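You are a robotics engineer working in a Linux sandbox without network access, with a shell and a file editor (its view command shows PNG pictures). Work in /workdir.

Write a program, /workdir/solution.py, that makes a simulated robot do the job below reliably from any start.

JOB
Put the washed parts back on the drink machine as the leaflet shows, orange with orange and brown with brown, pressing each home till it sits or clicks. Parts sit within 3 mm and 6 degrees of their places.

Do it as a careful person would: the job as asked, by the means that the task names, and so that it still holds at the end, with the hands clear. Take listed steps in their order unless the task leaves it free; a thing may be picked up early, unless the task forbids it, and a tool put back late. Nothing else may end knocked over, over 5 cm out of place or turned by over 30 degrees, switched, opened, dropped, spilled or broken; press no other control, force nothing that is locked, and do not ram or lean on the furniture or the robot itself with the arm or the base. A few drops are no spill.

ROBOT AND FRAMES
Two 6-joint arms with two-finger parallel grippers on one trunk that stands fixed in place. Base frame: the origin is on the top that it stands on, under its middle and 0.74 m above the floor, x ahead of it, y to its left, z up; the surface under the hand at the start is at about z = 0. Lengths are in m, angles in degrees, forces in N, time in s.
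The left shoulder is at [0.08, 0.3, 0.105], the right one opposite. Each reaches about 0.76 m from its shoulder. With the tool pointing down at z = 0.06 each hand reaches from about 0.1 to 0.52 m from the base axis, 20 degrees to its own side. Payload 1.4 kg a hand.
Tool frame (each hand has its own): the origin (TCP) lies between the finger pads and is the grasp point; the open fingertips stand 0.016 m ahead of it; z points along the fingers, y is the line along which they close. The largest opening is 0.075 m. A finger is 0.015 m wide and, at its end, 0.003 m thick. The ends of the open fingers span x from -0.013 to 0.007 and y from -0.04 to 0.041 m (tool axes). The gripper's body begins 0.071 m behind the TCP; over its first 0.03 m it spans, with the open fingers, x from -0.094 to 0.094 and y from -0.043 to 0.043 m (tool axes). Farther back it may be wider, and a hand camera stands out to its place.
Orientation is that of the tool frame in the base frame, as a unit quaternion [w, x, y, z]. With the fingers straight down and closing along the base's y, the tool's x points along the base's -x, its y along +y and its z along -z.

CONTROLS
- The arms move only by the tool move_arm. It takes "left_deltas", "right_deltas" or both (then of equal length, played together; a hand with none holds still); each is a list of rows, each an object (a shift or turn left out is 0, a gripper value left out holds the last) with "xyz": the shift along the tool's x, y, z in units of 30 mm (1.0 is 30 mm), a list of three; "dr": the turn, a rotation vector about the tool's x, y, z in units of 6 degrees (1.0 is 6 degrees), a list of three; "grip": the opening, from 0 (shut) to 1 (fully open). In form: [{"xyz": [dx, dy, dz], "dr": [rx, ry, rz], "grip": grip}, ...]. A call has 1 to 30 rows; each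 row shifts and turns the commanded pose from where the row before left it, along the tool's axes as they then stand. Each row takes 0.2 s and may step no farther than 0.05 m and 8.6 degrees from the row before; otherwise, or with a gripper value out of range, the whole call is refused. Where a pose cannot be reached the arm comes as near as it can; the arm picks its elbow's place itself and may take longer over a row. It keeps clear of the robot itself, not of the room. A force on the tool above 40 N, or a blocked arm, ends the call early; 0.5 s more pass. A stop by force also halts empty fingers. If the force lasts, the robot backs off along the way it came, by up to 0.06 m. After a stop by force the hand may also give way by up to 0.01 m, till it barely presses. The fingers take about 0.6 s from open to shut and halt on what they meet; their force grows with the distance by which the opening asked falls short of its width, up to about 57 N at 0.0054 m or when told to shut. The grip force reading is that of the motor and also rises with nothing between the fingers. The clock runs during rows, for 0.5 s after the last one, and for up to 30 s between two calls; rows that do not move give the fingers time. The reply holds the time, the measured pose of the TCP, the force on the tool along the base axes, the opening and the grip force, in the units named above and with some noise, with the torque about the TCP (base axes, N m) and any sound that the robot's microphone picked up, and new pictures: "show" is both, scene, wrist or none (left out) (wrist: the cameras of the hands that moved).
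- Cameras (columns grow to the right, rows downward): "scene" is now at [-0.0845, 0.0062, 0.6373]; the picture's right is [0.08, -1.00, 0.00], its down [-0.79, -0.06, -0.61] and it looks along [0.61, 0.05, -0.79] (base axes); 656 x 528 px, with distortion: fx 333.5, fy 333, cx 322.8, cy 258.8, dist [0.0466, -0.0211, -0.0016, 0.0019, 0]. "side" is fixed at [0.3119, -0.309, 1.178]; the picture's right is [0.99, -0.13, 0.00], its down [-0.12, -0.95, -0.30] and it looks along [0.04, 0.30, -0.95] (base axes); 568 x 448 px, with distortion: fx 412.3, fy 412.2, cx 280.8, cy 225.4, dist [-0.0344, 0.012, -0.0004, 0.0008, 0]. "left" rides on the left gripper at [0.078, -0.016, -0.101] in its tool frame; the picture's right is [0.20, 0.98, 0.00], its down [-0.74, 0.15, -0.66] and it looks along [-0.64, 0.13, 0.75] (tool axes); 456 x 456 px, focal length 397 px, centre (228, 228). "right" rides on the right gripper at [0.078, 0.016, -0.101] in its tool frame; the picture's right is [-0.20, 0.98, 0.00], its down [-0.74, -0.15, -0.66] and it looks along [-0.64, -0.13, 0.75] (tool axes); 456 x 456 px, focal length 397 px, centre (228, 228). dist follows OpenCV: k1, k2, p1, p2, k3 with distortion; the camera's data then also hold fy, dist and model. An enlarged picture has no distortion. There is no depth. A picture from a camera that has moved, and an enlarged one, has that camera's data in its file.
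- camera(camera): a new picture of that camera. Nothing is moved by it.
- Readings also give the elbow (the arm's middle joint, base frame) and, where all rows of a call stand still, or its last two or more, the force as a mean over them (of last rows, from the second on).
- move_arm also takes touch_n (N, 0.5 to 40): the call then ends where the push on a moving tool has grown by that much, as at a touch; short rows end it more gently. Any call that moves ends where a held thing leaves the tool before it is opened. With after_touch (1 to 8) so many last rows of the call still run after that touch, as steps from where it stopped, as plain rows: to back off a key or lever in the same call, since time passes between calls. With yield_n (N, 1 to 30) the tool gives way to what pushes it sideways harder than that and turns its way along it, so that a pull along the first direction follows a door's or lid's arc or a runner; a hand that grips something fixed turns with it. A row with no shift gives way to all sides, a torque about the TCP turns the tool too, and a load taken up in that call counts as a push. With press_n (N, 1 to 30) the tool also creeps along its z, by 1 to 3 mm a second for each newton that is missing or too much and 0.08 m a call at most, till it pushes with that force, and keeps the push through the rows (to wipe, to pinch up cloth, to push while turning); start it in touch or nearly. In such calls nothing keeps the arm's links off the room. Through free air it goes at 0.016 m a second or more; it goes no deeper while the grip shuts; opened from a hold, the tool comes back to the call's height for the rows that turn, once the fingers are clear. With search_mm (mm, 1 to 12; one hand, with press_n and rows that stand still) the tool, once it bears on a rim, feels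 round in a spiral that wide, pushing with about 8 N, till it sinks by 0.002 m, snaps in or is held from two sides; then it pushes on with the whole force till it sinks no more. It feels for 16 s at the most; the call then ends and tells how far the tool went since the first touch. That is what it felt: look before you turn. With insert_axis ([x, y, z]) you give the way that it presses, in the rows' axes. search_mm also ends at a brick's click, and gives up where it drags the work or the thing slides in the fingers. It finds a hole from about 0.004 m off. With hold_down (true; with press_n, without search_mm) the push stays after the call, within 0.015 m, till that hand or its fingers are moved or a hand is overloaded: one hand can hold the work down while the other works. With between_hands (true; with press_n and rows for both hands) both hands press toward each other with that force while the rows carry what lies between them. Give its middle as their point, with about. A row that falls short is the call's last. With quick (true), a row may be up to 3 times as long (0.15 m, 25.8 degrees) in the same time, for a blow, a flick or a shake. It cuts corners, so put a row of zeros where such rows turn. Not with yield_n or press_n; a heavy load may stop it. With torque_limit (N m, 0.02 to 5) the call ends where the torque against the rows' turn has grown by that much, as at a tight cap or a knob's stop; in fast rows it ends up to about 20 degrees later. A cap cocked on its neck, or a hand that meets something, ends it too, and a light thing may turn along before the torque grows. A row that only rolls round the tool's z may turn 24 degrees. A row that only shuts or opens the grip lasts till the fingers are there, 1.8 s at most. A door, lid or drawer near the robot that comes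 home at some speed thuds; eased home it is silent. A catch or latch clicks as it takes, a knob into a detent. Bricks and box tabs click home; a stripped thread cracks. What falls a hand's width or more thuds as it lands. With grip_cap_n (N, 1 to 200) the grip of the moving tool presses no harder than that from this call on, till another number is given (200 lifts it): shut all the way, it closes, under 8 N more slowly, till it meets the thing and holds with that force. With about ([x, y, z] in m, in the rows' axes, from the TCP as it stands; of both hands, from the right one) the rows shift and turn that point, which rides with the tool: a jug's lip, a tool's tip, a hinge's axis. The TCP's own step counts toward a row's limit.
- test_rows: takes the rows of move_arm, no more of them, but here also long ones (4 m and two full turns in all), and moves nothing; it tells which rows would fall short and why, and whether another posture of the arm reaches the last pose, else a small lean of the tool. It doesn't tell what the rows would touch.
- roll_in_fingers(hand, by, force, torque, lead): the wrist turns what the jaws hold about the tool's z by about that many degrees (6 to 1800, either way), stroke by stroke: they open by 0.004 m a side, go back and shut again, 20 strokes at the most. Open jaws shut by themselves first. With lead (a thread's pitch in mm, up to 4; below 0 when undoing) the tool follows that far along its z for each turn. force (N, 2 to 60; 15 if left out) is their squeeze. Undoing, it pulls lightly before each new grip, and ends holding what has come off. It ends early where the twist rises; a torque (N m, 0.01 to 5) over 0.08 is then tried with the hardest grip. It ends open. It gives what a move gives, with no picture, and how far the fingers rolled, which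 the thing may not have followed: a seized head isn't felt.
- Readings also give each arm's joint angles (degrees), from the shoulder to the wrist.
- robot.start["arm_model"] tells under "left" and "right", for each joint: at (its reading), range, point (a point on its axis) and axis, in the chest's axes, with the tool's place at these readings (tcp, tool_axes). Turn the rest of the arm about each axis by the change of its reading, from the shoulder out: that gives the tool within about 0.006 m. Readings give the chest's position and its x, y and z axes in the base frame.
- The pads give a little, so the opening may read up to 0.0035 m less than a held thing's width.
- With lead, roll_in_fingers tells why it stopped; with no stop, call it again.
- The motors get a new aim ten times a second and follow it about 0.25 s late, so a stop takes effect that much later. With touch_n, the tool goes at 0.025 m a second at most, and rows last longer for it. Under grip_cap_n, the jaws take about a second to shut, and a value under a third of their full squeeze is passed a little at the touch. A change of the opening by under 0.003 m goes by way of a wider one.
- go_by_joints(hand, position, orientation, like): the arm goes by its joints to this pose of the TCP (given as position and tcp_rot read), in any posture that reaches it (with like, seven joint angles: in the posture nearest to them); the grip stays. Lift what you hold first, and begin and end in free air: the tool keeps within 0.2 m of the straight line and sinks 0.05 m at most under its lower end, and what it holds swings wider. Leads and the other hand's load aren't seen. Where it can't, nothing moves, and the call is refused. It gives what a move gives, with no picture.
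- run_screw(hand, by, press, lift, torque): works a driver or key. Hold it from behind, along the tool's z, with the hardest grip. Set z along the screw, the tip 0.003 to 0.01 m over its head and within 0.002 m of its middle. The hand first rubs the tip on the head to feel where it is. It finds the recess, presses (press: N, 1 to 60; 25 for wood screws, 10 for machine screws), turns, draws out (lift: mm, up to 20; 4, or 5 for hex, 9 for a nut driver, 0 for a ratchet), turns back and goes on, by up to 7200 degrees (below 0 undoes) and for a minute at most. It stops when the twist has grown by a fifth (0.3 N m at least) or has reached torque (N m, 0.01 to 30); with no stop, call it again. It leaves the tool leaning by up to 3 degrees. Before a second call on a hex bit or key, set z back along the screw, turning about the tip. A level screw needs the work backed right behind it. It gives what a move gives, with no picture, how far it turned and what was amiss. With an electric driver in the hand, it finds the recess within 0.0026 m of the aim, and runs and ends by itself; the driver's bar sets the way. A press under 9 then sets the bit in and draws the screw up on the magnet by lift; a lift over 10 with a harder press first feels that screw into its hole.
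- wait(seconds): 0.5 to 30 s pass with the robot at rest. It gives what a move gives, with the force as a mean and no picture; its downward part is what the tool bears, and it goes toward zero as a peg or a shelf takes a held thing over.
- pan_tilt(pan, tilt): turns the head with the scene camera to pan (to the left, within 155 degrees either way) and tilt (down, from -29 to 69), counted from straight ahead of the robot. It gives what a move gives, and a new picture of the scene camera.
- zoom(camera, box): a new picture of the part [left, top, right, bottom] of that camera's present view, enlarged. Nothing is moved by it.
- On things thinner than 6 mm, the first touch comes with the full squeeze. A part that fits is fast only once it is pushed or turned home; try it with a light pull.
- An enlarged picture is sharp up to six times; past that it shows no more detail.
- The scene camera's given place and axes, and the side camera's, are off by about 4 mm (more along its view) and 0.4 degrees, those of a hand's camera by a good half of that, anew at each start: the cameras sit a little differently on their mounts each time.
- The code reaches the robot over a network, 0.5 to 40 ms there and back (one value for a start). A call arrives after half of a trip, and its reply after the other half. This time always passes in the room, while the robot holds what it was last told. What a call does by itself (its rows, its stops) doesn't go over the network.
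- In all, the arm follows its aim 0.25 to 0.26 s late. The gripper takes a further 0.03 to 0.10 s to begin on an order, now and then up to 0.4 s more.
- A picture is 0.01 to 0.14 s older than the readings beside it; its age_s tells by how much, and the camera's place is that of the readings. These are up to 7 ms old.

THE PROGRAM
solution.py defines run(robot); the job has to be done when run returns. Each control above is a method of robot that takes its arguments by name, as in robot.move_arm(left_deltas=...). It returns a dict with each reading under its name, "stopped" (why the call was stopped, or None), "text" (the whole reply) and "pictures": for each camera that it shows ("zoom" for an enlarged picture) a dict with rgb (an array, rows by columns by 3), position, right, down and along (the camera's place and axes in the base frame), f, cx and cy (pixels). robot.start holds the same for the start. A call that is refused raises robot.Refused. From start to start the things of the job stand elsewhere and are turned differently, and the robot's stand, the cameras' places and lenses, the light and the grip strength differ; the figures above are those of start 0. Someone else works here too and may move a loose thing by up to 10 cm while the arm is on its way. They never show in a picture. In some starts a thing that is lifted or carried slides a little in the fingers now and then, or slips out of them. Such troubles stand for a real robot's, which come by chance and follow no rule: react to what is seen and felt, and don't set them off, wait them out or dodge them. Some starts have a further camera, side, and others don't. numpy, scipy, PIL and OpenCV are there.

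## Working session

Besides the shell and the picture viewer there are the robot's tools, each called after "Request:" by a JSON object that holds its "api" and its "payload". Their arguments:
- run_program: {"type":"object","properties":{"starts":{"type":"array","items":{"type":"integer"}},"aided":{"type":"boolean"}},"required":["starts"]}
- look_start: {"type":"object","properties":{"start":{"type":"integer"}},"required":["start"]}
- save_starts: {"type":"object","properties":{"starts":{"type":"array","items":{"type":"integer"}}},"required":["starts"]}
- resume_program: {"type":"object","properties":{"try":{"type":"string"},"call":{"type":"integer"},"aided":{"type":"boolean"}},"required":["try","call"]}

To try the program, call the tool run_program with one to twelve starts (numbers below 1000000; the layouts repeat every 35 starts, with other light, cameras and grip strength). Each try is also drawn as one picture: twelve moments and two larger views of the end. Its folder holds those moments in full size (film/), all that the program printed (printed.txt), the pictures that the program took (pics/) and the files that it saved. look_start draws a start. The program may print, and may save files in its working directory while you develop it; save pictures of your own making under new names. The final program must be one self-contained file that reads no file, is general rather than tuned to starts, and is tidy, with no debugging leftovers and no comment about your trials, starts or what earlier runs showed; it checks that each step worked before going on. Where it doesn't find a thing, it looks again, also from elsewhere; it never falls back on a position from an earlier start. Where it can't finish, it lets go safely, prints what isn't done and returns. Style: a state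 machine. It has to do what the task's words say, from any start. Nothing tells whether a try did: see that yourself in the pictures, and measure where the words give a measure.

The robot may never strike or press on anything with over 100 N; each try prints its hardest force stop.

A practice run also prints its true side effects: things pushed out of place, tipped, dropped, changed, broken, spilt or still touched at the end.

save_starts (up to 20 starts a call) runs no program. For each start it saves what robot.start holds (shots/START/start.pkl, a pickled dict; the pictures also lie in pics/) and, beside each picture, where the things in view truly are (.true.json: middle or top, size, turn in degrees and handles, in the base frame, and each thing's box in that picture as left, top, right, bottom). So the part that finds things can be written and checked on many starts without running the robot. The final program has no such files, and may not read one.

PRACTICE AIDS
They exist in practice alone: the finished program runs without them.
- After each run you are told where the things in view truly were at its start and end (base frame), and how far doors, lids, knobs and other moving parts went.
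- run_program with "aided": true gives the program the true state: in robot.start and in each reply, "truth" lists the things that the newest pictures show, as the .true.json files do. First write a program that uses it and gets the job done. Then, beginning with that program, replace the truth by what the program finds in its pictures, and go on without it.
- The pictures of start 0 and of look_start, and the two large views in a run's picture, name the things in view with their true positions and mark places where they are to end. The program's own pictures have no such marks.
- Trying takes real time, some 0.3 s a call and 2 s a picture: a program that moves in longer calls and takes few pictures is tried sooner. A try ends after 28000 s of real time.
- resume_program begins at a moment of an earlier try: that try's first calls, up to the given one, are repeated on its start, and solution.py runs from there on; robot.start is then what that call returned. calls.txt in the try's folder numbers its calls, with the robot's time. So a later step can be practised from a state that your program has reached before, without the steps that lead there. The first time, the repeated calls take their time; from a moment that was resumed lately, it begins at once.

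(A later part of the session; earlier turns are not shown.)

```bash
cd /workdir; for s in 36 37 38 39 40 42 44 46; do echo "== $s: $(tail -1 runs/028_start$s/log.txt)"; grep -E "TROUBLE|INJECT|SKIPPED" runs/028_start$s/log.txt | cut -c1-150 | head -40; done
```

```text
== 36: [21 52s] END
== 37: [925 2597s] END
[93 195s] INJECT carry 3 [141. 114.  98.]
[93 195s] TROUBLE Trouble('it slipped out of the fingers') ['carry', 'go', 'travel', 'send', 'call']
[431 962s] INJECT lift 1 [404. 229.  57.]
[431 962s] TROUBLE Trouble('it slipped out of the fingers') ['lift', 'glide', 'travel', 'send', 'call']
[713 1803s] TROUBLE Trouble('it does not go all the way in') ['press']
[743 1908s] TROUBLE Trouble('a latch has let go') ['check']
== 38: [1522 15241s] END
[31 77s] INJECT carry 23 [151. 107. 180.]
[31 77s] TROUBLE Trouble('it slipped out of the fingers') ['carry', 'go', 'travel', 'send', 'call']
[60 252s] TROUBLE Trouble('the fingers have met something') ['pick']
[87 455s] TROUBLE Trouble('the pose is out of reach') ['pick', 'descend', 'approach', 'send', 'call', 'call']
[117 699s] TROUBLE Trouble('the fingers did not close on it') ['pick']
[138 903s] TROUBLE Trouble('no grip reaches it') ['plan']
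[181 1297s] TROUBLE Trouble('no grip reaches it') ['plan']
[231 1681s] TROUBLE Trouble('the fingers did not close on it') ['pick']
[260 1935s] TROUBLE Trouble('the pose is out of reach') ['pick', 'descend', 'travel', 'paced']
[306 2284s] TROUBLE Trouble('the fingers did not close on it') ['pick']
[307 2285s] SKIPPED ['pan', 'grille']
[523 3006s] INJECT carry 13 [382.  85. 243.]
[523 3006s] TROUBLE Trouble('it slipped out of the fingers') ['carry', 'go', 'travel', 'send', 'call']
[569 3939s] TROUBLE Trouble('the fingers did not close on it') ['pick']
[616 4926s] TROUBLE Trouble('the fingers did not close on it') ['pick']
[661 5853s] TROUBLE Trouble('it is not where it was') ['pick']
[705 6719s] TROUBLE Trouble('the fingers did not close on it') ['pick']
[735 7219s] TROUBLE Trouble('the fingers did not close on it') ['pick']
[780 8244s] TROUBLE Trouble('it is not where it was') ['pick']
[781 8249s] SKIPPED ['left canister', 'left auger', 'left chute', 'left lid']
[801 8379s] TROUBLE Trouble('it is not where it was') ['pick']
[818 8506s] TROUBLE Trouble('it is not where it was') ['pick']
[849 8666s] TROUBLE Trouble('it is not where it was') ['pick']
[880 8802s] TROUBLE Trouble('no grip takes it home') ['plan']
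[922 9539s] TROUBLE Trouble('no grip takes it home') ['plan']
[961 10264s] TROUBLE Trouble('no grip takes it home') ['plan']
[1003 11111s] TROUBLE Trouble('no grip takes it home') ['plan']
[1024 11481s] TROUBLE Trouble('no grip takes it home') ['plan']
[1066 12229s] TROUBLE Trouble('no grip takes it home') ['plan']
[1067 12231s] SKIPPED ['right canister', 'right auger', 'right chute', 'right lid']
[1084 12270s] INJECT carry 2 [ 435. -154.  130.]
[1084 12270s] TROUBLE Trouble('it slipped out of the fingers') ['carry', 'go', 'travel', 'send', 'call']
[1126 12558s] TROUBLE Trouble('no grip reaches it') ['plan']
[1166 12889s] TROUBLE Trouble('no grip reaches it') ['plan']
[1207 13223s] TROUBLE Trouble('no grip reaches it') ['plan']
[1248 13605s] TROUBLE Trouble('no grip reaches it') ['plan']
[1296 13988s] TROUBLE Trouble('the fingers did not close on it') ['pick']
[1337 14305s] TROUBLE Trouble('no grip reaches it') ['plan']
[1386 14684s] TROUBLE Trouble('the fingers did not close on it') ['pick']
[1444 14913s] TROUBLE Trouble('it does not go all the way in') ['press']
== 39: [1451 5370s] END
[87 186s] TROUBLE Trouble('stopped in row 16 (right hand): the held thing left the tool; the commanded pose is now the measured one') ['set_down', 'go
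[108 408s] TROUBLE Trouble('no grip reaches it') ['plan']
[120 424s] TROUBLE Trouble('no grip reaches it') ['plan']
[141 662s] TROUBLE Trouble('no grip reaches it') ['plan']
[144 669s] TROUBLE Trouble('no grip reaches it') ['plan']
[147 671s] TROUBLE Trouble('no grip reaches it') ['plan']
[150 674s] TROUBLE Trouble('no grip reaches it') ['plan']
[151 675s] SKIPPED ['grille']
[405 1263s] INJECT lift 1 [407. 296.  90.]
[405 1263s] TROUBLE Trouble('it slipped out of the fingers') ['lift', 'glide', 'travel', 'send', 'call']
[521 1535s] INJECT carry 24 [215.  91. 197.]
[521 1535s] TROUBLE Trouble('it slipped out of the fingers') ['carry', 'go', 'travel', 'send', 'call']
[629 1867s] INJECT carry 17 [212.  -9. 197.]
[629 1867s] TROUBLE Trouble('it slipped out of the fingers') ['carry', 'go', 'travel', 'send', 'call']
[674 2077s] TROUBLE Trouble('it is not where it was') ['pick']
[725 2308s] TROUBLE Trouble('the fingers have met something') ['pick']
[775 2557s] TROUBLE Trouble('the fingers have met something') ['pick']
[819 2768s] TROUBLE Trouble('no grip reaches it') ['plan']
[862 2967s] TROUBLE Trouble('no grip reaches it') ['plan']
[913 3204s] TROUBLE Trouble('the fingers did not close on it') ['pick']
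[961 3434s] TROUBLE Trouble('the fingers did not close on it') ['pick']
[1004 3652s] TROUBLE Trouble('no grip reaches it') ['plan']
[1054 3837s] TROUBLE Trouble('the fingers did not close on it') ['pick']
[1055 3838s] SKIPPED ['right auger']
[1189 4415s] TROUBLE Trouble('it does not go all the way in') ['press']
[1219 4575s] TROUBLE Trouble('a latch has let go') ['check']
[1366 5129s] INJECT carry 25 [247.  29. 225.]
[1366 5129s] TROUBLE Trouble('it slipped out of the fingers') ['carry', 'go', 'travel', 'send', 'call']
[1380 5176s] TROUBLE Trouble('no grip reaches it') ['plan']
[1392 5207s] TROUBLE Trouble('no grip reaches it') ['plan']
[1406 5245s] TROUBLE Trouble('no grip reaches it') ['plan']
[1418 5275s] TROUBLE Trouble('no grip reaches it') ['plan']
[1432 5310s] TROUBLE Trouble('no grip reaches it') ['plan']
[1446 5355s] TROUBLE Trouble('no grip reaches it') ['plan']
[1447 5366s] SKIPPED ['panel']
== 40: [906 2994s] END
[25 56s] INJECT lift 1 [503. 307.  43.]
[25 56s] TROUBLE Trouble('it slipped out of the fingers') ['lift', 'glide', 'travel', 'send', 'call']
[93 185s] TROUBLE Trouble('the fingers have met something') ['pick']
[162 355s] TROUBLE Trouble('it does not go all the way in') ['press']
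[449 1013s] INJECT carry 12 [376.  -9. 243.]
[449 1013s] TROUBLE Trouble('it slipped out of the fingers') ['carry', 'go', 'travel', 'send', 'call']
[632 2016s] TROUBLE Trouble('it does not sit in its place') ['check']
[750 2411s] TROUBLE Trouble('it is not where it was') ['pick']
== 42: [1414 6193s] END
[408 923s] INJECT carry 10 [383. -15. 256.]
[408 923s] TROUBLE Trouble('it slipped out of the fingers') ['carry', 'go', 'travel', 'send', 'call']
[427 1242s] TROUBLE Trouble('it is not where it was') ['pick']
[531 2355s] INJECT carry 3 [360. 192. 187.]
[531 2355s] TROUBLE Trouble('it slipped out of the fingers') ['carry', 'go', 'travel', 'send', 'call']
[600 2661s] TROUBLE Trouble('stopped in row 10 (left hand): the held thing left the tool; the commanded pose is now the measured one') ['carry', 'go',
[689 3010s] INJECT carry 9 [273. -78. 340.]
[689 3010s] TROUBLE Trouble('it slipped out of the fingers') ['carry', 'go', 'travel', 'send', 'call']
[731 3248s] TROUBLE Trouble('no grip reaches it') ['plan']
[781 3491s] TROUBLE Trouble('the fingers did not close on it') ['pick']
[829 3716s] TROUBLE Trouble('the fingers did not close on it') ['pick']
[882 3927s] TROUBLE Trouble('the fingers did not close on it') ['pick']
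[929 4165s] TROUBLE Trouble('the fingers did not close on it') ['pick']
[976 4394s] TROUBLE Trouble('the fingers did not close on it') ['pick']
[1024 4624s] TROUBLE Trouble('the fingers did not close on it') ['pick']
[1025 4625s] SKIPPED ['right auger']
[1155 5151s] TROUBLE Trouble('it does not go all the way in') ['press']
[1185 5311s] TROUBLE Trouble('a latch has let go') ['check']
[1326 5837s] TROUBLE Trouble('the fingers have met something') ['pick']
== 44: [1045 2749s] END
[105 218s] INJECT carry 10 [183.  78.  81.]
[105 218s] TROUBLE Trouble('it slipped out of the fingers') ['carry', 'go', 'travel', 'send', 'call']
[122 267s] TROUBLE Trouble('it is not where it was') ['pick']
[413 950s] TROUBLE Trouble('it does not go all the way in') ['press']
[463 1100s] TROUBLE Trouble('it does not go all the way in') ['press']
[490 1156s] INJECT carry 1 [414. 248. 188.]
[490 1156s] TROUBLE Trouble('it slipped out of the fingers') ['carry', 'go', 'travel', 'send', 'call']
[701 1649s] TROUBLE Trouble('it does not sit in its place') ['check']
[726 1694s] TROUBLE Trouble('it is not where it was') ['pick']
[963 2416s] INJECT carry 8 [ 341. -170.  258.]
[963 2416s] TROUBLE Trouble('it slipped out of the fingers') ['carry', 'go', 'travel', 'send', 'call']
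== 46: [850 2116s] END
[607 1425s] TROUBLE Trouble('it does not go in') ['enter']
```

```bash
cd /workdir && tail -45 runs/028_start36/log.txt | cut -c1-260; cat dev/t.sh; ls -la --time-style=full-iso runs/028_start*/log.txt
```

```text
[10 22s]    . l 14  t 16.4 F [-1.1, 0.6, -0.8] w 75.1/0
[11 29s]   look l 0.66 hand [-3.7 -0.5  2.4 -1.2  0.7 -0.6] 6.6s  
         delta [ 0.67  1.67 -0.96  0.27  1.29  1.29] machine:0.66/286 mat:0.65/169 pan:0.52/116 Lnozzle:0.90/32 Lfunnel:0.91/142 Ltrap:0.63/113 Lcanister:0.66/293 Lauger:0.69/49 Llid:0.57/105
[12 31s]    . l 8  t 21.1 F [-0.4, 0.8, -2.6] w 75.1/0
[13 31s]   look l 0.69 hand [-1.2 -2.6 -1.9  0.3 -0.1 -0. ] 0.7s  
         delta [ 0.8   1.45 -1.56  0.81  0.81  1.51] mat:0.61/150 pan:0.59/170 Lnozzle:0.81/56 Lfunnel:0.82/69 Lcanister:0.71/382 Lauger:0.67/69 Lchute:0.73/11 Llid:0.65/139
[15 34s]    . r 16  t 25.7 F [-0.8, -0.9, -2.7] w 75.0/0
[16 41s]   look r 0.68 hand [-3.9 -1.4 -1.2  0.9 -2.2 -1.9] 6.7s  
         delta [ 1.02 -0.65  0.24 -1.02  2.16 -1.24] machine:0.64/281 mat:0.67/239 grille:0.55/136 Rnozzle:0.80/13 Rfunnel:0.91/149 Rtrap:0.76/104 Rcanister:0.64/310 Rauger:0.76/49 Rlid:0.53/98 panel:0.81/68
[17 43s]    . r 8  t 30.8 F [-3.3, -2.3, -2.1] w 75.0/0
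[18 44s]   look r 0.69 hand [-0.8 -4.7  0.5  0.2 -0.4  0.2] 1.4s  
         delta [ 0.11 -0.98  0.61 -1.48  1.68 -1.82] mat:0.66/224 grille:0.60/199 Rnozzle:0.90/44 Rfunnel:0.84/62 Rcanister:0.65/379 Rauger:0.62/70 Rchute:0.90/31 Rlid:0.55/147 panel:0.74/39
[18 44s] == plan pan
[18 45s] == pick pan grasp left 4.7 [-46. -55.  22. 116. 116. -21.] 2.4 False False
[19 46s]    . r 14  t 34.7 F [0.0, 0.0, 1.4] w 75.0/0
[20 50s]    . l 23  t 40.4 F [3.0, 0.5, 1.8] w 16.7/0
[21 52s] Traceback (most recent call last):
  File "solution.py", line 2621, in run
    else: j.run(state)
          ~~~~~^^^^^^^
  File "solution.py", line 2009, in run
    state = state()
  File "solution.py", line 2609, in g
    return f(j, *a)
  File "solution.py", line 2211, in pick
    bench.look(arm, part)
    ~~~~~~~~~~^^^^^^^^^^^
  File "solution.py", line 2535, in look
    say('  look', arm.name[0] + ('+' if watcher else ''), r if not isinstance(r, float) else round(r, 2), 'hand', (difference(h0, arm.hand.world) * U6).round(1),
                                                                                                                   ~~~~~~~~~~^^^^^^^^^^^^^^^^^^^^
  File "solution.py", line 79, in difference
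    return np.r_[between[:3, 3], turn_vector(between[:3, :3])]
                                 ~~~~~~~~~~~^^^^^^^^^^^^^^^^^
  File "solution.py", line 29, in turn_vector
    return Rotation.from_matrix(matrix).as_rotvec()
           ~~~~~~~~~~~~~~~~~~~~^^^^^^^^
  File "scipy/spatial/transform/_rotation.pyx", line 1159, in scipy.spatial.transform._rotation.Rotation.from_matrix
    u, s, vh = gufunc(a, signature=signature)
               ~~~~~~^^^^^^^^^^^^^^^^^^^^^^^^
    raise LinAlgError("SVD did not converge")
numpy.linalg.LinAlgError: SVD did not converge

[21 52s] END
t() { ./lg $1 | awk -F'[][ ]' -v a=$2 -v b=$3 '$2>=a && $2<=b' | grep -vE "route|'orientation'" | sed -e 's/^\[\([0-9]*\) [0-9]*s\]/\1/' -e 's/ hand \[[^]]*\]//' -e 's/subj \([0-9.]*\) \[[^]]*\] AT/s\1/' -e 's/ [0-9.]*s TRUE off/ T/' -e 's/ look//' -e 's/ yaw \([-0-9]*\)\.0 tilt / \1,/' -e "s/Trouble//" -e "s/'//g" | cut -c1-${4:-150}; }
u() { t $1 $2 $3 ${4:-170} | grep -vE "stock|CASE|== recover|== search|== plan|best" ; }
-rw-r--r-- 1 agent agent   4269 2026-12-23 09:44:02.205133586 +0000 runs/028_start36/log.txt
-rw-r--r-- 1 agent agent 123373 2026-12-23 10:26:07.882102506 +0000 runs/028_start37/log.txt
-rw-r--r-- 1 agent agent 168191 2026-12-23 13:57:10.705533833 +0000 runs/028_start38/log.txt
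-rw-r--r-- 1 agent agent 171682 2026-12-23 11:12:19.733978025 +0000 runs/028_start39/log.txt
-rw-r--r-- 1 agent agent 116469 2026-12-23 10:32:44.122084711 +0000 runs/028_start40/log.txt
-rw-r--r-- 1 agent agent 170463 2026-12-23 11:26:23.721940123 +0000 runs/028_start42/log.txt
-rw-r--r-- 1 agent agent 138392 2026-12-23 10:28:57.590094884 +0000 runs/028_start44/log.txt
-rw-r--r-- 1 agent agent 110949 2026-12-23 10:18:07.090124098 +0000 runs/028_start46/log.txt
```

```bash
cd /workdir && sed -n 1,129p src/50_kinematics.py | grep -n "def joints" -A42; cat dev/replay.py | head -40; cat build.py
```

```text
54:    def joints(self, tool):
55-        """The angles for a pose of the tool; not a number where it is too far."""
56-        wrist = inverse(self.base) @ tool @ inverse(TOOL)
57-        azimuth = np.arctan2(wrist[..., 1, 3], wrist[..., 0, 3])
58-        wrist = turns(2, -azimuth) @ wrist
59-        pitch = np.arctan2(wrist[..., 0, 2], wrist[..., 2, 2]) % (2 * np.pi)
60-        out = (wrist[..., 0, 3] - self.shoulder) / MM - WRIST * np.sin(pitch)
61-        up = wrist[..., 2, 3] / MM - WRIST * np.cos(pitch)
62-        lower = np.hypot(FOREARM, FOREARM_DROP)
63-        with np.errstate(invalid="ignore"):
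64-            bend = np.arccos((out ** 2 + up ** 2 - UPPER_ARM ** 2 - lower ** 2) / (2 * UPPER_ARM * lower))
65-        shoulder = np.arctan2(out, up) - np.arctan2(lower * np.sin(bend), UPPER_ARM + lower * np.cos(bend))
66-        elbow = bend + np.arctan2(FOREARM_DROP, FOREARM)
67-        return np.stack([-self.side * azimuth, shoulder, elbow, pitch - shoulder - elbow,
68-                         np.pi / 2 + self.side * np.arcsin(np.clip(wrist[..., 1, 2], -1, 1)),
69-                         -self.side * np.arctan2(wrist[..., 1, 0], wrist[..., 1, 1])], -1)
70-
71-    def leeway(self, q):
72-        """Degrees left before a joint's end, the stretched elbow or the wrist's dead point."""
73-        low, high = self.limits + np.array([[0, 0, 30, 0, 15, 0], [0, 0, -15, 0, -15, 0]]) * DEG
74-        return np.nan_to_num(np.minimum(q - low, high - q).min(-1) / DEG, nan=-90.0)
75-
76-
77-def beads(a, b, count):
78-    """Spheres (x, y, z, radius) in a row, from mm to m."""
79-    return np.linspace(a, b, count) * MM
80-
81-
82-def finger_beads(s, opening):
83-    rows = []
84-    for x, y, count in (((-12, -31, -68), (0, 0.3, 2.7), 5), ((-12, -31, -68), (3, 7, 25), 6),
85-                        ((6, 6, 7), (0, 0.3, 2.7), 5), ((6, 6, 7), (3, 7, 25), 6), ((-3, -12, -30), (3, 7, 25), 4)):
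86-        path = np.c_[x, y, (16, -13, -57), np.zeros(3)]
87-        rows += [beads(path[0], path[1], count), beads(path[1], path[2], count + 1)[1:]]
88-    rows += [beads((-82, y, -65, 7), (1, y, -65, 7), 7) for y in (6, 19)]
89-    return (np.vstack(rows) + [0, opening / 2, 0, 0]) * [1, s, 1, 1]
90-
91-
92-def hand_beads(mount, opening):
93-    camera = (*carry(mount, [0, 0, -11 * MM]) / MM, 19)
94-    palm = [(-82, -32), (-82, 32), (-4, 32), (-4, -32)]
95-    return np.vstack([*(finger_beads(s, opening) for s in SIDES),
96-                      *(beads((*a, -84, 13), (*b, -84, 13), 6)[1:] for a, b in zip(palm, palm[1:] + palm[:1])),
"""offline access to a run's snapshots: j=job_at('016',60)"""
import os
exec(open('/workdir/dev/sim.py').read())
_cwd=os.getcwd();os.makedirs('/tmp/w',exist_ok=True);os.chdir('/tmp/w');exec(open('/workdir/dev/hook.py').read());os.chdir(_cwd)
_LOG=sys.stdout;_PICS[0]=False
_RUNS={}
def run_data(run):
    if run not in _RUNS:
        d=glob.glob('/workdir/runs/%s*'%run)[0];_RUNS[run]=d,pickle.load(open(d+'/calls.pkl','rb'))
    return _RUNS[run]
def pic_at(run,n):
    d,D=run_data(run);r=next(c[2] for c in D['calls'] if c[2].get('n')==n);(cam,p),=r['pictures'].items()
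    return {**r,'pictures':{cam:{**p,'rgb':cv2.imread('%s/p%03d%s.png'%(d,n,cam))[...,::-1]}}}
class Tape:
    def __init__(s,run,n): s.run,s.n=run,n;s.start={**pickle.load(open('/workdir/shots/0/start.pkl','rb'))}
    def camera(s,**k): s.n+=1;return pic_at(s.run,s.n-1)
    zoom=pan_tilt=camera
def job_at(run,key):
    d,D=run_data(run);n=key if isinstance(key,int) else key[1];j=Job(Tape(run,n));JOB[0]=j;j.more=restore(j.bench,D['snaps'][key],False,j);_N[0]=n;return j
"""build.py [final] [test.py] [RUN_DIR:CALL]  -> solution.py"""
import sys, glob, pickle, base64, zlib
args = sys.argv[1:]
text = '\n\n'.join(open(f).read().strip('\n') + '\n' for f in sorted(glob.glob('/workdir/src/*.py')))
if 'final' not in args:
    text += open('/workdir/dev/hook.py').read()
    for a in args:
        if ':' in a:
            d, n = a.split(':'); snaps = pickle.load(open(glob.glob('/workdir/runs/%s*/calls.pkl' % d)[0], 'rb'))['snaps']
            text += '\nSNAP = zlib.decompress(base64.b64decode(%r)); _N[0] = %d\n' % (base64.b64encode(zlib.compress(snaps[int(n)])), int(n))
        elif '=' in a: text += '\n' + a + '\n'
        else: text += '\n' + open(a).read()
open('/workdir/solution.py', 'w').write(text)
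compile(text, 'solution.py', 'exec'); print(text.count('\n'), 'lines')
```

```bash
cd /workdir && . dev/t.sh; echo "--- 37"; u 028_start37 690 770 140; echo "--- 44"; u 028_start44 395 470 140
```

```text
--- 37
693 r+ 0.76 s0.73 [0 0.3 2.8 -0.5 0.2 0.1] T [0 1 3] -90,0 ERR [0.4 -0.5 0.2] 
693 == press right chute
694  r 10 t 1135.7 F [-0.5, -1.1, 0.0] w 40.5/52 heard: snap, pop
698 r+ 0.75 s0.69 [-0.2 0.1 1.4 -0.1 0.2 0.2] T [0 0 2] -90,0 ERR [0.1 0.1 -0.2] 
703 r+ 0.75 s0.68 [-0.3 0 1.4 -0.1 0.2 0.2] T [0 0 2] -90,0 ERR [0 0 -0.2] 
708 r+ 0.75 s0.71 [-0.2 -0.1 1.4 -0.1 0.1 0.2] T [0 0 2] -90,0 ERR [0.1 -0.1 -0.2] 
713 r+ 0.75 s0.70 [-0.1 -0.2 1.4 -0.1 0.1 0.2] T [0 0 2] -90,0 ERR [0.1 -0.1 -0.3] 
713 TROUBLE (it does not go all the way in) [press]
717 r+ 0.75 s0.70 [-0.1 -0.2 1.4 -0.1 0.1 0.2] T [0 0 2] -90,0 ERR [0.2 -0.2 -0.2] 
717 == press right chute
723 r+ 0.75 s0.71 [-0.1 -0.3 1.4 -0.1 0.1 0.2] T [0 0 2] -90,0 ERR [0.2 -0.2 -0.2] 
728 r+ 0.75 s0.70 [-0.1 -0.3 1.5 -0.1 0.1 0.2] T [0 0 2] -90,0 ERR [0.1 -0.3 -0.2] 
733 r+ 0.75 s0.71 [-0.2 -0.4 1.5 -0.2 0.1 0.2] T [0 0 2] -90,0 ERR [0.1 -0.4 -0.2] 
738 r+ 0.75 s0.71 [-0.1 -0.3 1.4 -0.2 0.1 0.2] T [0 0 2] -90,0 ERR [0.1 -0.3 -0.2] 
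738 == release right chute
740 == check right chute
743 r+ 0.76 s0.73 [-0.3 -0.1 1.6 -0.2 0.3 0.4] T [0 0 2] -90,0 ERR [0.1 -0.1 0 ] 
743 TROUBLE (a latch has let go) [check]
746 == pick right trap grasp right 2.5 [-7 0 22 0 135 0] 53.8 False False
748 shifted right trap 0.65 [-1.5 -0.2 0.7 -0.2 -0.5 0 ]
748 r 0.71 s0.66 [-2.3 -1 0.7 -0.2 -0.4 -0.1] T [-1 -1 0] -165,0 ERR [-1 -0.2 0.5] 
751 r 0.71 s0.63 [-2.2 -2.2 1 1.9 -0.4 12.9] T [0 -2 0] -166,2 ERR [-1.9 -0.7 0.8] 
751 == lift right trap
753 r 0.59 s0.49 [-3.6 -6.6 30.7 -0.9 0.7 14.8] T [-2 -6 30] -166,1 ERR [-1.1 -0.7 0.5] GONE [right chute
753 == carry right trap
758 l 0.61
762 r+ 0.7 s0.48 [-1.5 -2.5 15 -0.5 -0.7 0.2] T [-1 -2 14] -165,2 ERR [-0.2 -0.7 0.8] 
762 == align right trap
767 r+ 0.72 s0.49 [1.2 -1.7 6.9 0 -0.9 -0.1] T [1 -1 5] -166,2 ERR [0.5 -0.9 1.7] 
--- 44
398 r+ 0.68 s0.60 [1.3 0.3 2.9 0.3 -0.7 0.3] T [1 0 2] -165,1 ERR [0.1 -0.2 0.7] 
398 == press right trap
403 r+ 0.7 s0.54 [0.4 -0.1 2.1 1.3 -2.9 0.3] T [1 0 2] -165,1 ERR [-0.9 -0.7 -0.1] 
408 r+ 0.68 s0.52 [0.8 -1.3 1.7 1.3 -1.5 0.2] T [1 -2 3] -165,2 ERR [-0.4 0.1 -1.5] 
413 r+ 0.69 s0.53 [-0.3 -1.2 1.4 0.7 -0.8 0.3] T [-1 -2 3] -164,3 ERR [0.6 0.2 -1.8] 
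413 TROUBLE (it does not go all the way in) [press]
417 shifted right trap 0.47 [-0.4 -0.8 2.2 -2.5 5 0 ]
417 r+ 0.69 s0.60 [-0.7 -1.5 3.5 -1.2 3.5 0.4] T [0 -2 3] -164,3 ERR [-0.3 0.2 0.3] 
417 == align right trap
423 r+ 0.68 s0.51 [0.2 -0.2 7.2 0.4 0.2 -0.2] T [0 0 7] -165,1 ERR [0.2 -0.7 0 ] 
423 == enter right trap
427 r+ 0.66 s0.63 [2.4 0.9 3.1 0.8 -1.7 0 ] T [2 0 3] -165,2 ERR [0.2 0.3 -0.1] 
427 == align right trap
432 r+ 0.7 s0.52 [-0.3 0.2 6.7 -0.4 1.1 0.1] T [0 0 6] -165,1 ERR [-0.1 -0.2 0.5] 
432 == enter right trap
436 r+ 0.66 s0.62 [2.3 1 3.5 0.6 -0.7 -0.3] T [2 1 3] -165,1 ERR [0.2 -0.5 0.3] 
436 == align right trap
440 r+ 0.69 s0.49 [-0.8 1.8 7.5 -0.2 0.5 0.1] T [-1 2 7] -165,0 ERR [0.2 -0.6 0.3] 
444 r+ 0.69 s0.50 [-0.6 -0.1 7.4 -0.5 0.5 -0.1] T [-1 0 7] -165,0 ERR [0.5 -0.5 0.1] 
444 == enter right trap
448 r+ 0.69 s0.60 [0.5 0.5 2.9 0.4 -0.7 0.1] T [0 0 2] -165,1 ERR [0.4 0 0.7] 
448 == press right trap
453 r+ 0.7 s0.60 [0.7 -0.1 2 1.2 -2.4 0.1] T [0 0 2] -165,1 ERR [0.3 -0.7 -0.2] 
458 r+ 0.66 s0.60 [0.8 -1.4 2 0.5 0.2 0.1] T [1 -2 2] -165,1 ERR [-0.2 0.1 -0.2] 
463 r+ 0.66 s0.60 [1.3 -1.3 1.9 0.2 0.2 0.1] T [1 -2 2] -165,0 ERR [0.3 0.2 -0.3] 
463 TROUBLE (it does not go all the way in) [press]
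467 r+ 0.66 s0.60 [1.1 -1.2 2.1 0.2 0.3 0.1] T [1 -2 2] -165,0 ERR [0.1 0.3 -0.1] 
467 == press right trap
```

```bash
cd /workdir && . dev/t.sh; echo "--- 44 auger"; u 028_start44 668 790 140; echo "--- 42 auger";  t 028_start42 686 835 150 | grep -v "best" | grep -vE "== recover|== search|stock" | head -70
```

```text
--- 44 auger
671 r+ 0.69 s0.62 [-20.2 1 0.2 -0.2 0.9 1.2] T [-22 -1 2] -90,30 ERR [1.7 1.9 -1.3] 
671 == release right auger
673 == shove right auger
677 r+ 0.67 s0.69 [-20.7 1.3 -0.7 -0.2 0.6 0.9] T [-22 0 0] -90,26 ERR [1.2 1.2 -0.2] 
691 == check right auger
694 shifted right auger 0.51 [-0.9 0.7 0 0 0 -0.3]
694 r+ 0.68 s0.64 [-2.4 1.2 -0.4 0 0.2 -0.2] T [-3 0 0] -91,27 ERR [0.5 1 0.1] GONE [right nozzle] 
696 r 0.61
698 l 0.65
701 r+ 0.71 s0.67 [-2.5 1.4 -0.2 0 0 0.1] T [-3 0 0] -91,27 ERR [0.4 1.3 0.3] 
701 TROUBLE (it does not sit in its place) [check]
704 == shove right auger
708 r+ 0.69 s0.66 [-2.5 1.6 -0.3 0 0.1 0.4] T [-3 0 0] -91,27 ERR [0.4 1.4 0.2] 
720 == check right auger
723 r+ 0.69 s0.49 [-2.6 0.1 -0.2 0 -0.1 0 ] T [-9 0 0] -91,23 ERR [6.3 -0.1 0.3] 
723 == pick left chute grasp left 4.7 [-13 0 43 0 145 0] 40.8 False False
726 shifted left chute 0.05 [-6.9 -17.6 0 0 0 0.4]
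726 l 0.53 subj 0.18 [-6.9 -17.9 -0.1 -0.1 0.3 0.3] T [-2 316 -170] -88,0 ERR [-51.9 9.1 -0.6] 
726 TROUBLE (it is not where it was) [pick]
738 search left chute True [44.5 -26.6 -0.7 0 0 0.4] NOW [308 410 29] TRUE off [-2 316 -170] -88,0 ERR [-0.1 1.7 -1.2]
738 == pick left chute grasp left 2.9 [-14 0 42 0 140 0] 40.8 False False
740 l 0.79 subj 0.73 [-0.3 -0.3 -0.1 0 -0.2 -0.1] T [-2 316 -170] -88,0 ERR [-0.4 1.3 -1.3] 
743 l 0.77 subj 0.76 [-0.4 -0.3 0.8 0.4 0 -0.2] T [-2 316 -170] -88,0 ERR [-0.7 0.9 -0.5] 
743 == lift left chute
745 l 0.8 subj 0.76 [0.3 0.2 0.2 -0.3 0.1 0.4] T [-4 314 -137] -88,0 ERR [-0.6 1.1 -0.3] 
745 == carry left chute
747 r 0.65
751 l+ 0.72 s0.72 [-0.6 0.7 51.3 -0.1 0.3 0.2] T [0 0 51] -90,0 ERR [-0.3 0.3 0.6] 
751 == align left chute
756 l+ 0.7 s0.73 [-2.4 -1.1 40.4 -0.1 -0.2 -0.2] T [-2 -2 41] -90,0 ERR [-0.2 0.5 -0.2] 
761 l+ 0.71 s0.69 [-0.4 1.2 41.5 0.1 0.1 0.3] T [0 0 42] -90,0 ERR [-0.2 0.7 -0.2] 
766 l+ 0.71 s0.69 [-1.4 0.3 42.6 0.4 0.4 0 ] T [-1 -1 43] -90,0 ERR [-0.1 0.7 -0.1] 
766 == enter left chute
770 l+ 0.71 s0.73 [-1.6 0.8 39.1 -1.1 -0.9 0 ] T [-2 0 39] -90,2 ERR [0.3 0.7 0.4] 
770 == align left chute
775 l+ 0.71 s0.73 [-0.5 0.1 40 0 0.2 0 ] T [0 -1 40] -90,0 ERR [-0.3 0.7 0.4] 
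775 == enter left chute
780 l+ 0.71 s0.71 [-2.8 -0.5 34 0.7 0.4 -0.3] T [-3 -2 34] -90,1 ERR [0.5 0.8 0.3] 
781 == align left chute
787 l+ 0.67 s0.72 [0 0.2 13 -0.1 -0.4 -0.2] T [0 -1 13] -90,0 ERR [0 0.9 0.4] 
787 == enter left chute
--- 42 auger
687 l 0.61
688  r 12 t 1693.1 F [1.2, -2.1, -4.3] w 30.0/0 heard: thud
689 INJECT carry 9 [273 -78 340]
689 TROUBLE (it slipped out of the fingers) [carry, go, travel, send, call]
700 CASE 699 right auger [([0.327, -0.12, 0.008], -83.0, 7)]
712 l 0.59
717 l 0.68
723 r 0.59 1.0s GONE [right auger] 
728 r 0.65 1.1s GONE [right auger] 
731 search right auger True [-91 215.9 157.9 -2 2.1 80.3] NOW [315 26 181] TRUE off [-1 100 0] -91,77 ERR [-54.2 -63.2 -13.9]
731 == plan right auger
731 TROUBLE (no grip reaches it) [plan]
742 CASE 741 right auger [([0.327, -0.12, 0.008], -83.0, 7)]
754 l 0.6
759 l 0.69
765 r 0.61
770 r 0.72
773 search right auger True [-4.6 -0.2 -0.2 1.4 0 -179.4] NOW [315 21 181] TRUE off [-1 100 0] -91,77 ERR [-54.3 -68.2 -13.9]
773 == plan right auger
773 == pick right auger grasp right 14.8 [-4 0 14 -178 0 23] 13.4 [151 -132 7 0 0 143] False
775 r 0.75 s0.54 [-54.8 32.5 -15.7 -2.5 -2.5 -92.2] T [-1 100 0] -91,77 ERR [-54.1 -67.9 -15.2]
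781 TROUBLE (the fingers did not close on it) [pick]
792 CASE 791 right auger [([0.327, -0.12, 0.008], -83.0, 7)]
804 l 0.6
809 l 0.67
815 r 0.59
820 r 0.72
824 search right auger True [-1.1 -66.2 -145.5 0.7 -3.6 -0.6] NOW [249 20 36] TRUE off [-39 -110 -188] -83,7 ERR [-82.5 141.5 27.6]
824 == plan right auger
824 == pick right auger grasp left 20.4 [38 0 15 0 180 0] 13.4 [41 96 7 0 0 140] False
827 shifted right auger 0.09 [-3.5 -12.1 -1.3 -0.1 1.2 -1.3]
827 l 0.7 subj 0.44 [-3.3 -12.2 -1.4 -0.1 0.6 -0.7] T [-39 -110 -188] -83,7 ERR [-94.5 145.3 25.6] 
829 TROUBLE (the fingers did not close on it) [pick]
```

```bash
cd /workdir && grep -E "^\[(67[3-9]|68[0-9]|69[0-4]|70[1-9]|71[0-9]|72[0-3]) " runs/028_start44/log.txt | grep -vE "route" | cut -c1-130 | grep -E " \. |==" ; echo; grep -E "^\[(61[0-9]|62[0-9]|63[0-9]|64[0-9]|65[0-5]) " runs/028_start40/log.txt | grep -vE "route" | cut -c1-230 | sed -e 's/hand \[[^]]*\]//' -e 's/subj \([0-9.]*\) \[[^]]*\]/s\1/' | cut -c1-170
```

```text
[673 1591s]    . r 6  t 1065.0 F [-1.0, -1.2, -1.7] w 28.0/0
[673 1591s] == shove right auger
[674 1594s]    . r 18  t 1069.6 F [0.2, -1.4, -1.5] w 28.0/0
[678 1602s]    . r 8  t 1073.8 F [0.6, 0.8, -0.5] w 28.0/0
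[679 1604s]    . r 8  t 1075.9 F [0.1, -1.8, -0.3] w 28.0/0
[680 1605s]    . r 8  t 1078.0 F [-0.1, -3.6, -2.8] w 28.0/0
[681 1606s]    . r 8  t 1080.2 F [0.7, -1.9, 0.5] w 28.0/0
[682 1608s]    . r 2  t 1081.3 F [1.9, -2.4, -0.2] w 14.3/51
[683 1611s]    . r 8  t 1083.4 F [0.8, -1.6, -0.8] w 14.3/52
[684 1614s]    . r 8  t 1085.5 F [0.2, -2.6, -1.1] w 14.3/51
[685 1617s]    . r 8  t 1087.6 F [0.9, -0.5, -0.9] w 14.3/51
[686 1620s]    . r 8  t 1089.8 F [0.1, -0.4, -1.0] w 14.3/51
[687 1623s]    . r 4  t 1091.1 F [-2.3, -2.2, 0.1] w 14.3/51
[688 1625s]    . r 4  t 1092.4 F [-3.4, -3.5, -2.5] w 14.3/50
[689 1626s]    . r 2  t 1093.5 F [-3.6, -3.1, -2.8] w 29.4/0
[690 1628s]    . r 5  t 1095.0 F [-0.1, 0.3, -1.0] w 29.4/0
[691 1629s]    . r 5  t 1096.8 F [-0.2, 2.1, 1.1] w 29.4/0
[691 1629s] == check right auger
[702 1650s] == recover right auger
[703 1650s]    . r 0 {'hand': 'right', 'position': [0.2809993351319898, -0.1310002122252314, 0.2561999587504624], 'orientation': [
[704 1651s]    . r 4  t 1111.3 F [0.2, 0.2, 0.3] w 0.0/36
[704 1651s] == shove right auger
[705 1654s]    . r 20  t 1116.2 F [0.8, 1.2, 2.9] w 29.1/0
[709 1660s]    . r 8  t 1119.7 F [0.0, -2.8, -1.6] w 29.1/0
[710 1661s]    . r 8  t 1121.8 F [0.4, 0.1, -0.9] w 29.1/0
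[711 1662s]    . r 2  t 1123.0 F [0.9, -1.2, -1.0] w 14.3/51
[712 1666s]    . r 8  t 1125.1 F [0.2, 3.0, 2.1] w 14.3/52
[713 1669s]    . r 8  t 1127.2 F [-1.2, 0.1, -2.0] w 14.3/51
[714 1672s]    . r 8  t 1129.3 F [0.0, -3.2, -3.5] w 14.3/51
[715 1675s]    . r 8  t 1131.4 F [-0.1, -2.4, -2.5] w 14.3/52
[716 1678s]    . r 4  t 1132.8 F [-3.6, -3.9, -3.3] w 14.3/51
[717 1680s]    . r 3  t 1133.9 F [-4.9, -1.5, 1.0] w 14.3/51
[718 1681s]    . r 2  t 1134.8 F [-4.5, -2.0, 1.7] w 28.4/0
[719 1683s]    . r 5  t 1136.3 F [1.8, 4.1, 0.9] w 28.4/0
[720 1685s]    . r 5  t 1138.2 F [-0.6, -1.8, -2.8] w 28.4/0
[720 1685s] == check right auger
[723 1689s] == plan left chute
[723 1689s] == pick left chute grasp left 4.7 [-13.   0.  43.   0. 145.   0.] 40.8 False False

[610 1954s]    . r 8  t 1197.2 F [1.3, -1.6, -0.7] w 14.4/56
[611 1958s]    . r 8  t 1199.3 F [1.1, 0.5, -0.5] w 14.4/55
[612 1961s]    . r 4  t 1200.7 F [-6.0, -4.6, -3.1] w 14.4/56
[613 1963s]    . r 4  t 1202.0 F [-11.3, -6.1, -2.3] w 14.4/56
[614 1967s]    . r 8  t 1204.2 F [0.5, -1.8, -2.7] w 14.4/56
[615 1970s]    . r 8  t 1206.3 F [0.4, -1.6, -2.3] w 14.4/56
[616 1974s]    . r 8  t 1208.4 F [0.1, -1.5, -3.1] w 14.4/56
[617 1977s]    . r 8  t 1210.6 F [0.0, 0.2, -1.4] w 14.4/56
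[618 1979s]    . r 5  t 1212.1 F [-5.6, -0.4, 2.1] w 14.4/56
[619 1982s]    . r 4  t 1213.4 F [-6.7, -3.5, -0.4] w 14.4/56
[620 1983s]    . r 2  t 1214.6 F [-4.5, -2.0, -1.2] w 29.3/0
[621 1985s]    . r 5  t 1216.1 F [1.3, -4.3, -3.5] w 29.3/0
[622 1987s]    . r 5  t 1217.9 F [0.4, 1.6, 0.4] w 29.3/0
[622 1987s] == check right auger
[625 1994s]   shifted right auger 0.46 [-4.2  0.6 -0.   0.  -0.1 -0.3]
[625 1996s]   look r+ 0.72  s0.67 AT [-3.6  0.7 -0.4  0.   0.1 -0.5] 8.8s TRUE off [-4.  0. -0.] yaw -91.0 tilt 25 ERR [0.5 0.6 0.1] 
[626 2002s]    . r 17  t 1225.3 F [-1.5, -0.7, -3.1] w 0.0/40
[627 2004s]   look r 0.72  1.5s  
[628 2007s]    . l 9  t 1228.5 F [0.1, 0.5, -2.6] w 0.1/42
[629 2008s]   look l 0.68  1.4s  
[632 2016s]   look r+ 0.74  s0.67 AT [-3.8  1.  -0.4  0.   0.2 -0.2] 7.4s TRUE off [-4.  0. -0.] yaw -91.0 tilt 25 ERR [0.3 0.9 0.1] 
[632 2016s] TROUBLE Trouble('it does not sit in its place') ['check']
[633 2017s] == recover right auger
[634 2019s]    . r 0 {'hand': 'right', 'position': [0.28149975138797534, -0.1251001056162256, 0.26530009847322544], 'orientation': [0.36819514883277676, -0.40929623180737
[635 2019s]    . r 4  t 1234.6 F [0.2, 0.3, 0.2] w 0.0/40
[635 2019s] == shove right auger
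[636 2024s]    . r 20  t 1239.5 F [0.5, 2.8, 2.5] w 28.7/0
[639 2027s]   look r+ 0.73  s0.70 AT [-3.8  1.1 -0.4  0.   0.2 -0.1] 3.1s TRUE off [-4.  0. -0.] yaw -91.0 tilt 25 ERR [0.3 1.  0.1] 
[640 2030s]    . r 8  t 1243.1 F [0.2, -2.9, -1.8] w 28.7/0
[641 2032s]    . r 8  t 1245.3 F [0.7, 0.5, -0.1] w 28.7/0
[642 2033s]    . r 8  t 1247.4 F [0.4, 2.0, 0.6] w 28.7/0
[643 2035s]    . r 8  t 1249.6 F [-0.1, -1.4, -2.0] w 28.7/0
[644 2036s]    . r 2  t 1250.7 F [-0.5, 0.2, 0.1] w 14.3/56
[645 2040s]    . r 8  t 1252.8 F [0.8, 3.7, 0.7] w 14.3/56
[646 2042s]    . r 4  t 1254.2 F [-3.3, 0.7, 2.3] w 14.3/56
[647 2044s]    . r 4  t 1255.5 F [-3.8, -0.6, -1.1] w 14.3/56
[648 2046s]    . r 2  t 1256.6 F [-3.2, -0.1, 0.1] w 29.4/0
[649 2047s]    . r 5  t 1258.2 F [1.0, 1.4, -0.2] w 29.4/0
[650 2049s]    . r 5  t 1259.9 F [-0.2, 0.2, -1.1] w 29.4/0
[650 2049s] == check right auger
[653 2055s]   look r+ 0.73  s0.67 AT [ 0.1 -0.1 -0.   0.  -0.   0. ] 6.1s TRUE off [-1.  0. -0.] yaw -90.0 tilt 26 ERR [ 1.2 -0.2  0.5] 
[653 2055s] == plan left chute
[653 2055s] == pick left chute grasp left 4.6 [-13.   0.  43.   0. 145.   0.] 40.8 False False
[654 2058s]    . l 0 {'hand': 'left', 'position': [0.2829999652431494, 0.1807000201479914, 0.25619996869424955], 'orientation': [0.34236139238233126, 0.49308738715279204,
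[655 2060s]    . l 15  t 1266.5 F [-1.5, -0.6, 0.3] w 56.3/0
```

```bash
cd /workdir && grep -H "heard" runs/028_start*/log.txt runs/027_start*/log.txt | grep -E "pop" | cut -c1-160; . dev/t.sh; for s in 39 42; do echo "--- $s"; n=$(grep "pop" runs/028_start$s/log.txt | head -1 | sed 's/^\[\([0-9]*\).*/\1/'); u 028_start$s $((n-14)) $((n+12)) 130;  u 028_start$s $((n+44)) $((n+100)) 130; done; echo "--- 37"; u 028_start37 678 693 130;  u 028_start37 767 800 130; echo "--- 46"; u 028_start46 0 2000 130 | grep -A4 "press .* chute"
```

```text
runs/028_start37/log.txt:[694 1732s]    . r 10  t 1135.7 F [-0.5, -1.1, 0.0] w 40.5/52 heard: snap, pop
runs/028_start37/log.txt:[784 2088s]    . r 12  t 1266.3 F [-0.3, 0.0, 2.3] w 52.7/52 heard: pop
runs/028_start39/log.txt:[1170 4316s]    . r 11  t 2394.8 F [1.4, 8.5, 7.4] w 40.2/60 heard: snap, pop
runs/028_start39/log.txt:[1241 4678s]    . r 8  t 2502.1 F [-0.2, 1.2, 0.4] w 50.7/60 heard: pop
runs/028_start39/log.txt:[1260 4788s]    . r 11  t 2530.4 F [-0.1, -2.2, 0.9] w 50.7/60 heard: pop
runs/028_start42/log.txt:[346 778s]    . r 12  t 582.4 F [-2.2, -3.8, -2.3] w 52.7/54 heard: pop
runs/028_start42/log.txt:[1141 5085s]    . r 11  t 2765.1 F [0.7, -1.0, 0.6] w 40.4/54 heard: snap, pop
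runs/027_start35/log.txt:[348 912s]    . r 11  t 591.4 F [-0.7, 0.4, 2.9] w 51.0/57 heard: pop
runs/027_start43/log.txt:[450 1196s]    . r 20  t 746.5 F [-4.0, -1.8, -4.9] w 14.5/52 heard: pop
runs/027_start48/log.txt:[736 1579s]    . r 10  t 1024.0 F [-2.3, -2.9, -0.8] w 52.5/53 heard: pop
--- 39
1157 r+ 0.7 s0.72 [0.4 0.6 8.6 0.7 -0.1 0 ] T [1 0 9] -91,1 ERR [-0.4 0.3 0 ] 
1157 == align right chute
1161 r+ 0.7 s0.74 [-1.7 0.5 12.1 -0.5 -0.2 0.3] T [-2 1 12] -90,1 ERR [0.4 -0.3 0.4] 
1165 r+ 0.71 s0.75 [0 0.2 13.1 -0.2 0.1 0 ] T [0 0 13] -91,0 ERR [0.2 0.2 0.4] 
1165 == enter right chute
1169 r+ 0.71 s0.68 [0.3 0.5 4.3 0.6 0.2 0 ] T [0 0 4] -91,1 ERR [0.6 0.3 0.6] 
1169 == press right chute
1170  r 11 t 2394.8 F [1.4, 8.5, 7.4] w 40.2/60 heard: snap, pop
1174 r+ 0.7 s0.67 [0 0.5 1.4 0.6 0.4 0.3] T [0 0 2] -91,1 ERR [0.4 0.2 -0.2] 
1179 r+ 0.7 s0.66 [0.1 0.5 1.2 0.6 0.3 0.3] T [0 0 2] -91,1 ERR [0.4 0.3 -0.4] 
1214 r+ 0.66 s0.66 [-0.4 -0.1 0.5 0.4 -0.1 0.5] T [-1 -1 1] -90,1 ERR [0.7 0.7 -0.2] 
1214 == release right chute
1216 == check right chute
1219 r+ 0.69 s0.65 [-0.4 -0.2 1.7 -0.1 0.3 0.9] T [-1 -1 2] -90,1 ERR [0.9 0.8 0 ] 
1219 TROUBLE (a latch has let go) [check]
1222 == pick right trap grasp right 2.4 [-7 0 22 0 135 0] 53.8 False False
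1224 shifted right trap 0.57 [-2.9 -1.2 1.2 -1 -1.6 0 ]
1224 r 0.62 s0.59 [-2.5 -0.9 1.4 -0.4 -0.8 0 ] T [0 0 0] -150,0 ERR [-2.8 -0.4 1.2] 
1227 r 0.66 s0.60 [-2.1 -1.1 1 -0.2 -0.1 14.7] T [0 0 0] -150,0 ERR [-2.3 -0.7 0.8] 
1227 == lift right trap
1229 r 0.52 s0.41 [-3.6 -4.4 33.6 -0.9 0.3 14.6] T [-1 -4 32] -150,1 ERR [-2.8 0.1 1.4] GONE [righ
1229 == carry right trap
1234 l 0.63
1238 r+ 0.61 s0.55 [-0.1 -0.7 17.2 -0.4 0.8 0 ] T [0 0 16] -149,1 ERR [-0.2 -0.2 1 ] GONE [right 
1238 == align right trap
1241  r 8 t 2502.1 F [-0.2, 1.2, 0.4] w 50.7/60 heard: pop
1245 r+ 0.62 s0.47 [0 0.3 8 0 -0.3 0.1] T [0 1 7] -149,1 ERR [-0.2 -0.2 0.8] GONE [right chute] 
1245 == enter right trap
1249 r+ 0.65 s0.61 [1.1 1.5 0.3 0.3 -0.2 0 ] T [1 2 0] -149,0 ERR [-0.2 -0.1 0.1] 
1249 == press right trap
1254 r+ 0.66 s0.62 [1 1.2 0.3 0.3 -0.2 0.1] T [1 1 0] -149,0 ERR [-0.3 0.7 0.1] 
1259 r+ 0.65 s0.63 [0.5 0.8 0.3 0.2 -0.3 0.1] T [1 1 0] -149,0 ERR [-0.8 0.2 0.1] 
1260  r 11 t 2530.4 F [-0.1, -2.2, 0.9] w 50.7/60 heard: pop
1261  r 2 t 2531.3 F [0.1, 0.1, 0.4] w 50.7/60 heard: snap
1261 == release right trap
1263 == check right trap
1266 r+ 0.6 s0.67 [0.1 0.2 0 -0.3 -0.2 0 ] T [0 1 0] -149,0 ERR [-0.1 -0.3 -0.2] 
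1266 == pick left lid grasp left 2.6 [-7 0 29 0 135 0] 13 False False
1268 l 0.75 subj 0.63 [0.5 1 0 0 0 -0.1] T [15 305 -238] -90,0 ERR [-0.2 1.1 -1.1] 
--- 42
334 r+ 0.72 s0.59 [-1.3 -2 23.2 0.3 -0.2 0.4] T [-1 -2 22] -149,1 ERR [-0.5 -0.1 1 ] 
334 == align right trap
341 r+ 0.74 s0.56 [0.2 1.1 6.3 -0.3 0.1 0.1] T [0 1 6] -150,1 ERR [0 0 0.1] 
341 == enter right trap
345 r+ 0.74 s0.66 [0.1 0.2 0.4 0.8 -1.4 0.1] T [0 0 0] -150,1 ERR [-0.3 0 0.2] 
345 == press right trap
346  r 12 t 582.4 F [-2.2, -3.8, -2.3] w 52.7/54 heard: pop
350 r+ 0.73 s0.65 [-0.1 -1.2 -0.2 0.4 0 0 ] T [0 -2 0] -150,1 ERR [-0.4 0.7 -0.4] 
355 r+ 0.73 s0.64 [0.1 -1.3 -0.2 0.6 -0.1 0 ] T [-1 -2 0] -150,1 ERR [0.8 0.5 -0.4] 
356  r 11 t 596.6 F [0.9, -1.8, -0.3] w 52.7/54 heard: snap
357 == release right trap
390 l+ 0.75 s0.73 [0.2 0.1 1.1 0 -0.2 0 ] T [0 0 1] -90,1 ERR [0.2 0.2 0.3] 
390 == press left canister
391  l 11 t 655.7 F [2.6, -3.7, 4.6] w 55.7/54 heard: snap
392 == release left canister
394 == check left canister
397 l+ 0.75 s0.74 [-0.1 0.4 -0.2 0.1 0.5 -0.1] T [0 0 0] -90,0 ERR [0.4 0.3 0 ] 
397 == pick right canister grasp right 1.8 [3 0 72 0 125 0] 56 False False
399 r 0.74 subj 0.73 [0.6 1.2 0 0 0 -0.5] T [60 -238 -164] -83,0 ERR [-0.5 1.4 -0.1] 
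402 r 0.78 subj 0.83 [-0.2 -0.2 0 -0.2 0 0.3] T [60 -238 -164] -83,0 ERR [-0.7 1.3 -0.1] 
402 == lift right canister
404 r 0.72 subj 0.83 [0.4 0 -0.1 0.1 0.2 0.2] T [62 -238 -131] -83,0 ERR [-1 1.1 0.2] 
404 == carry right canister
406 l 0.69
408 INJECT carry 10 [383 -15 256]
408 TROUBLE (it slipped out of the fingers) [carry, go, travel, send, call]
425 search right canister True [-261.5 -119.4 20.2 -52.7 -90.5 90.6] NOW [161 -420 28] TRUE off [15 -88 -157] -90,11 ERR [-234.3 -
425 == pick right canister grasp right 10.6 [-39 -9 78 -101 101 42] 2.9 [176 -166 0 0 0 -85] False
427 r 0.05 subj 0.05 [-3.4 0.4 -3.9 1.5 0.2 -0.3] T [15 -88 -157] -90,11 ERR [-229.2 -320.2 -26.3] 
427 TROUBLE (it is not where it was) [pick]
--- 37
679 r+ 0.76 s0.77 [1.2 -0.2 13.5 0 -0.3 -0.4] T [1 0 14] -91,1 ERR [0.3 -0.2 -0.2] 
679 == enter right chute
683 r+ 0.77 s0.78 [1.4 0.4 9.2 1 -0.7 0 ] T [1 0 9] -91,2 ERR [0.3 0 0.6] 
683 == align right chute
689 r+ 0.76 s0.80 [-0.1 0.5 11.3 -0.2 -0.2 0.2] T [0 1 11] -90,0 ERR [0.1 -0.4 0.6] 
689 == enter right chute
693 r+ 0.76 s0.73 [0 0.3 2.8 -0.5 0.2 0.1] T [0 1 3] -90,0 ERR [0.4 -0.5 0.2] 
693 == press right chute
767 r+ 0.72 s0.49 [1.2 -1.7 6.9 0 -0.9 -0.1] T [1 -1 5] -166,2 ERR [0.5 -0.9 1.7] 
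774 r+ 0.72 s0.44 [-0.3 0.8 7.7 0.2 0.1 0 ] T [0 1 6] -166,3 ERR [0.1 -0.5 1.5] 
774 == enter right trap
778 r+ 0.68 s0.65 [0.6 1 1.2 0.3 1.2 0.1] T [1 1 1] -166,3 ERR [0.1 -0.3 0 ] 
778 == press right trap
783 r+ 0.68 s0.55 [0.8 0.1 0.7 -0.2 1 -0.1] T [1 0 0] -166,2 ERR [0.3 -0.1 0.5] 
784  r 12 t 1266.3 F [-0.3, 0.0, 2.3] w 52.7/52 heard: pop
785  r 2 t 1267.3 F [-0.2, -3.4, -2.6] w 52.7/52 heard: snap
785 == release right trap
787 == check right trap
790 r+ 0.7 s0.74 [0 -0.1 -0.2 -0.1 -0.2 0 ] T [0 0 0] -166,0 ERR [0.4 -0.3 -0.4] 
790 == pick left lid grasp left 2.9 [-7 0 29 0 135 0] 13 False False
792 l 0.76 subj 0.67 [0.9 1 0 0 0 -0.1] T [11 312 -238] -88,0 ERR [-0.5 1.8 -1.2] 
795 l 0.72 subj 0.68 [0.2 0.4 0 0 0 0 ] T [11 312 -238] -88,0 ERR [-0.4 2.1 -1.1] 
795 == lift left lid
797 l 0.78 subj 0.68 [0.1 -0.4 -0.1 0 -0.3 -0.1] T [9 311 -209] -88,1 ERR [-0.1 1.5 0.1] 
797 == carry left lid
799 r 0.63
--- 46
641 == press left chute
642  l 10 t 1030.9 F [2.3, -4.1, 5.5] w 40.1/60 heard: snap
643 == release left chute
645 == check left chute
648 l+ 0.75 s0.71 [-0.1 -0.4 1.8 -0.1 -0.1 -0.2] T [0 -1 2] -90,0 ERR [0.2 0.2 0.1] 
--
702 == press right chute
707 r+ 0.73 s0.65 [0 0.4 2.5 0.4 -0.1 -0.1] T [0 1 3] -90,1 ERR [0.2 -0.3 -0.2] 
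708  r 10 t 1135.2 F [0.0, 1.7, 1.5] w 40.2/59 heard: snap
709 == release right chute
711 == check right chute
```

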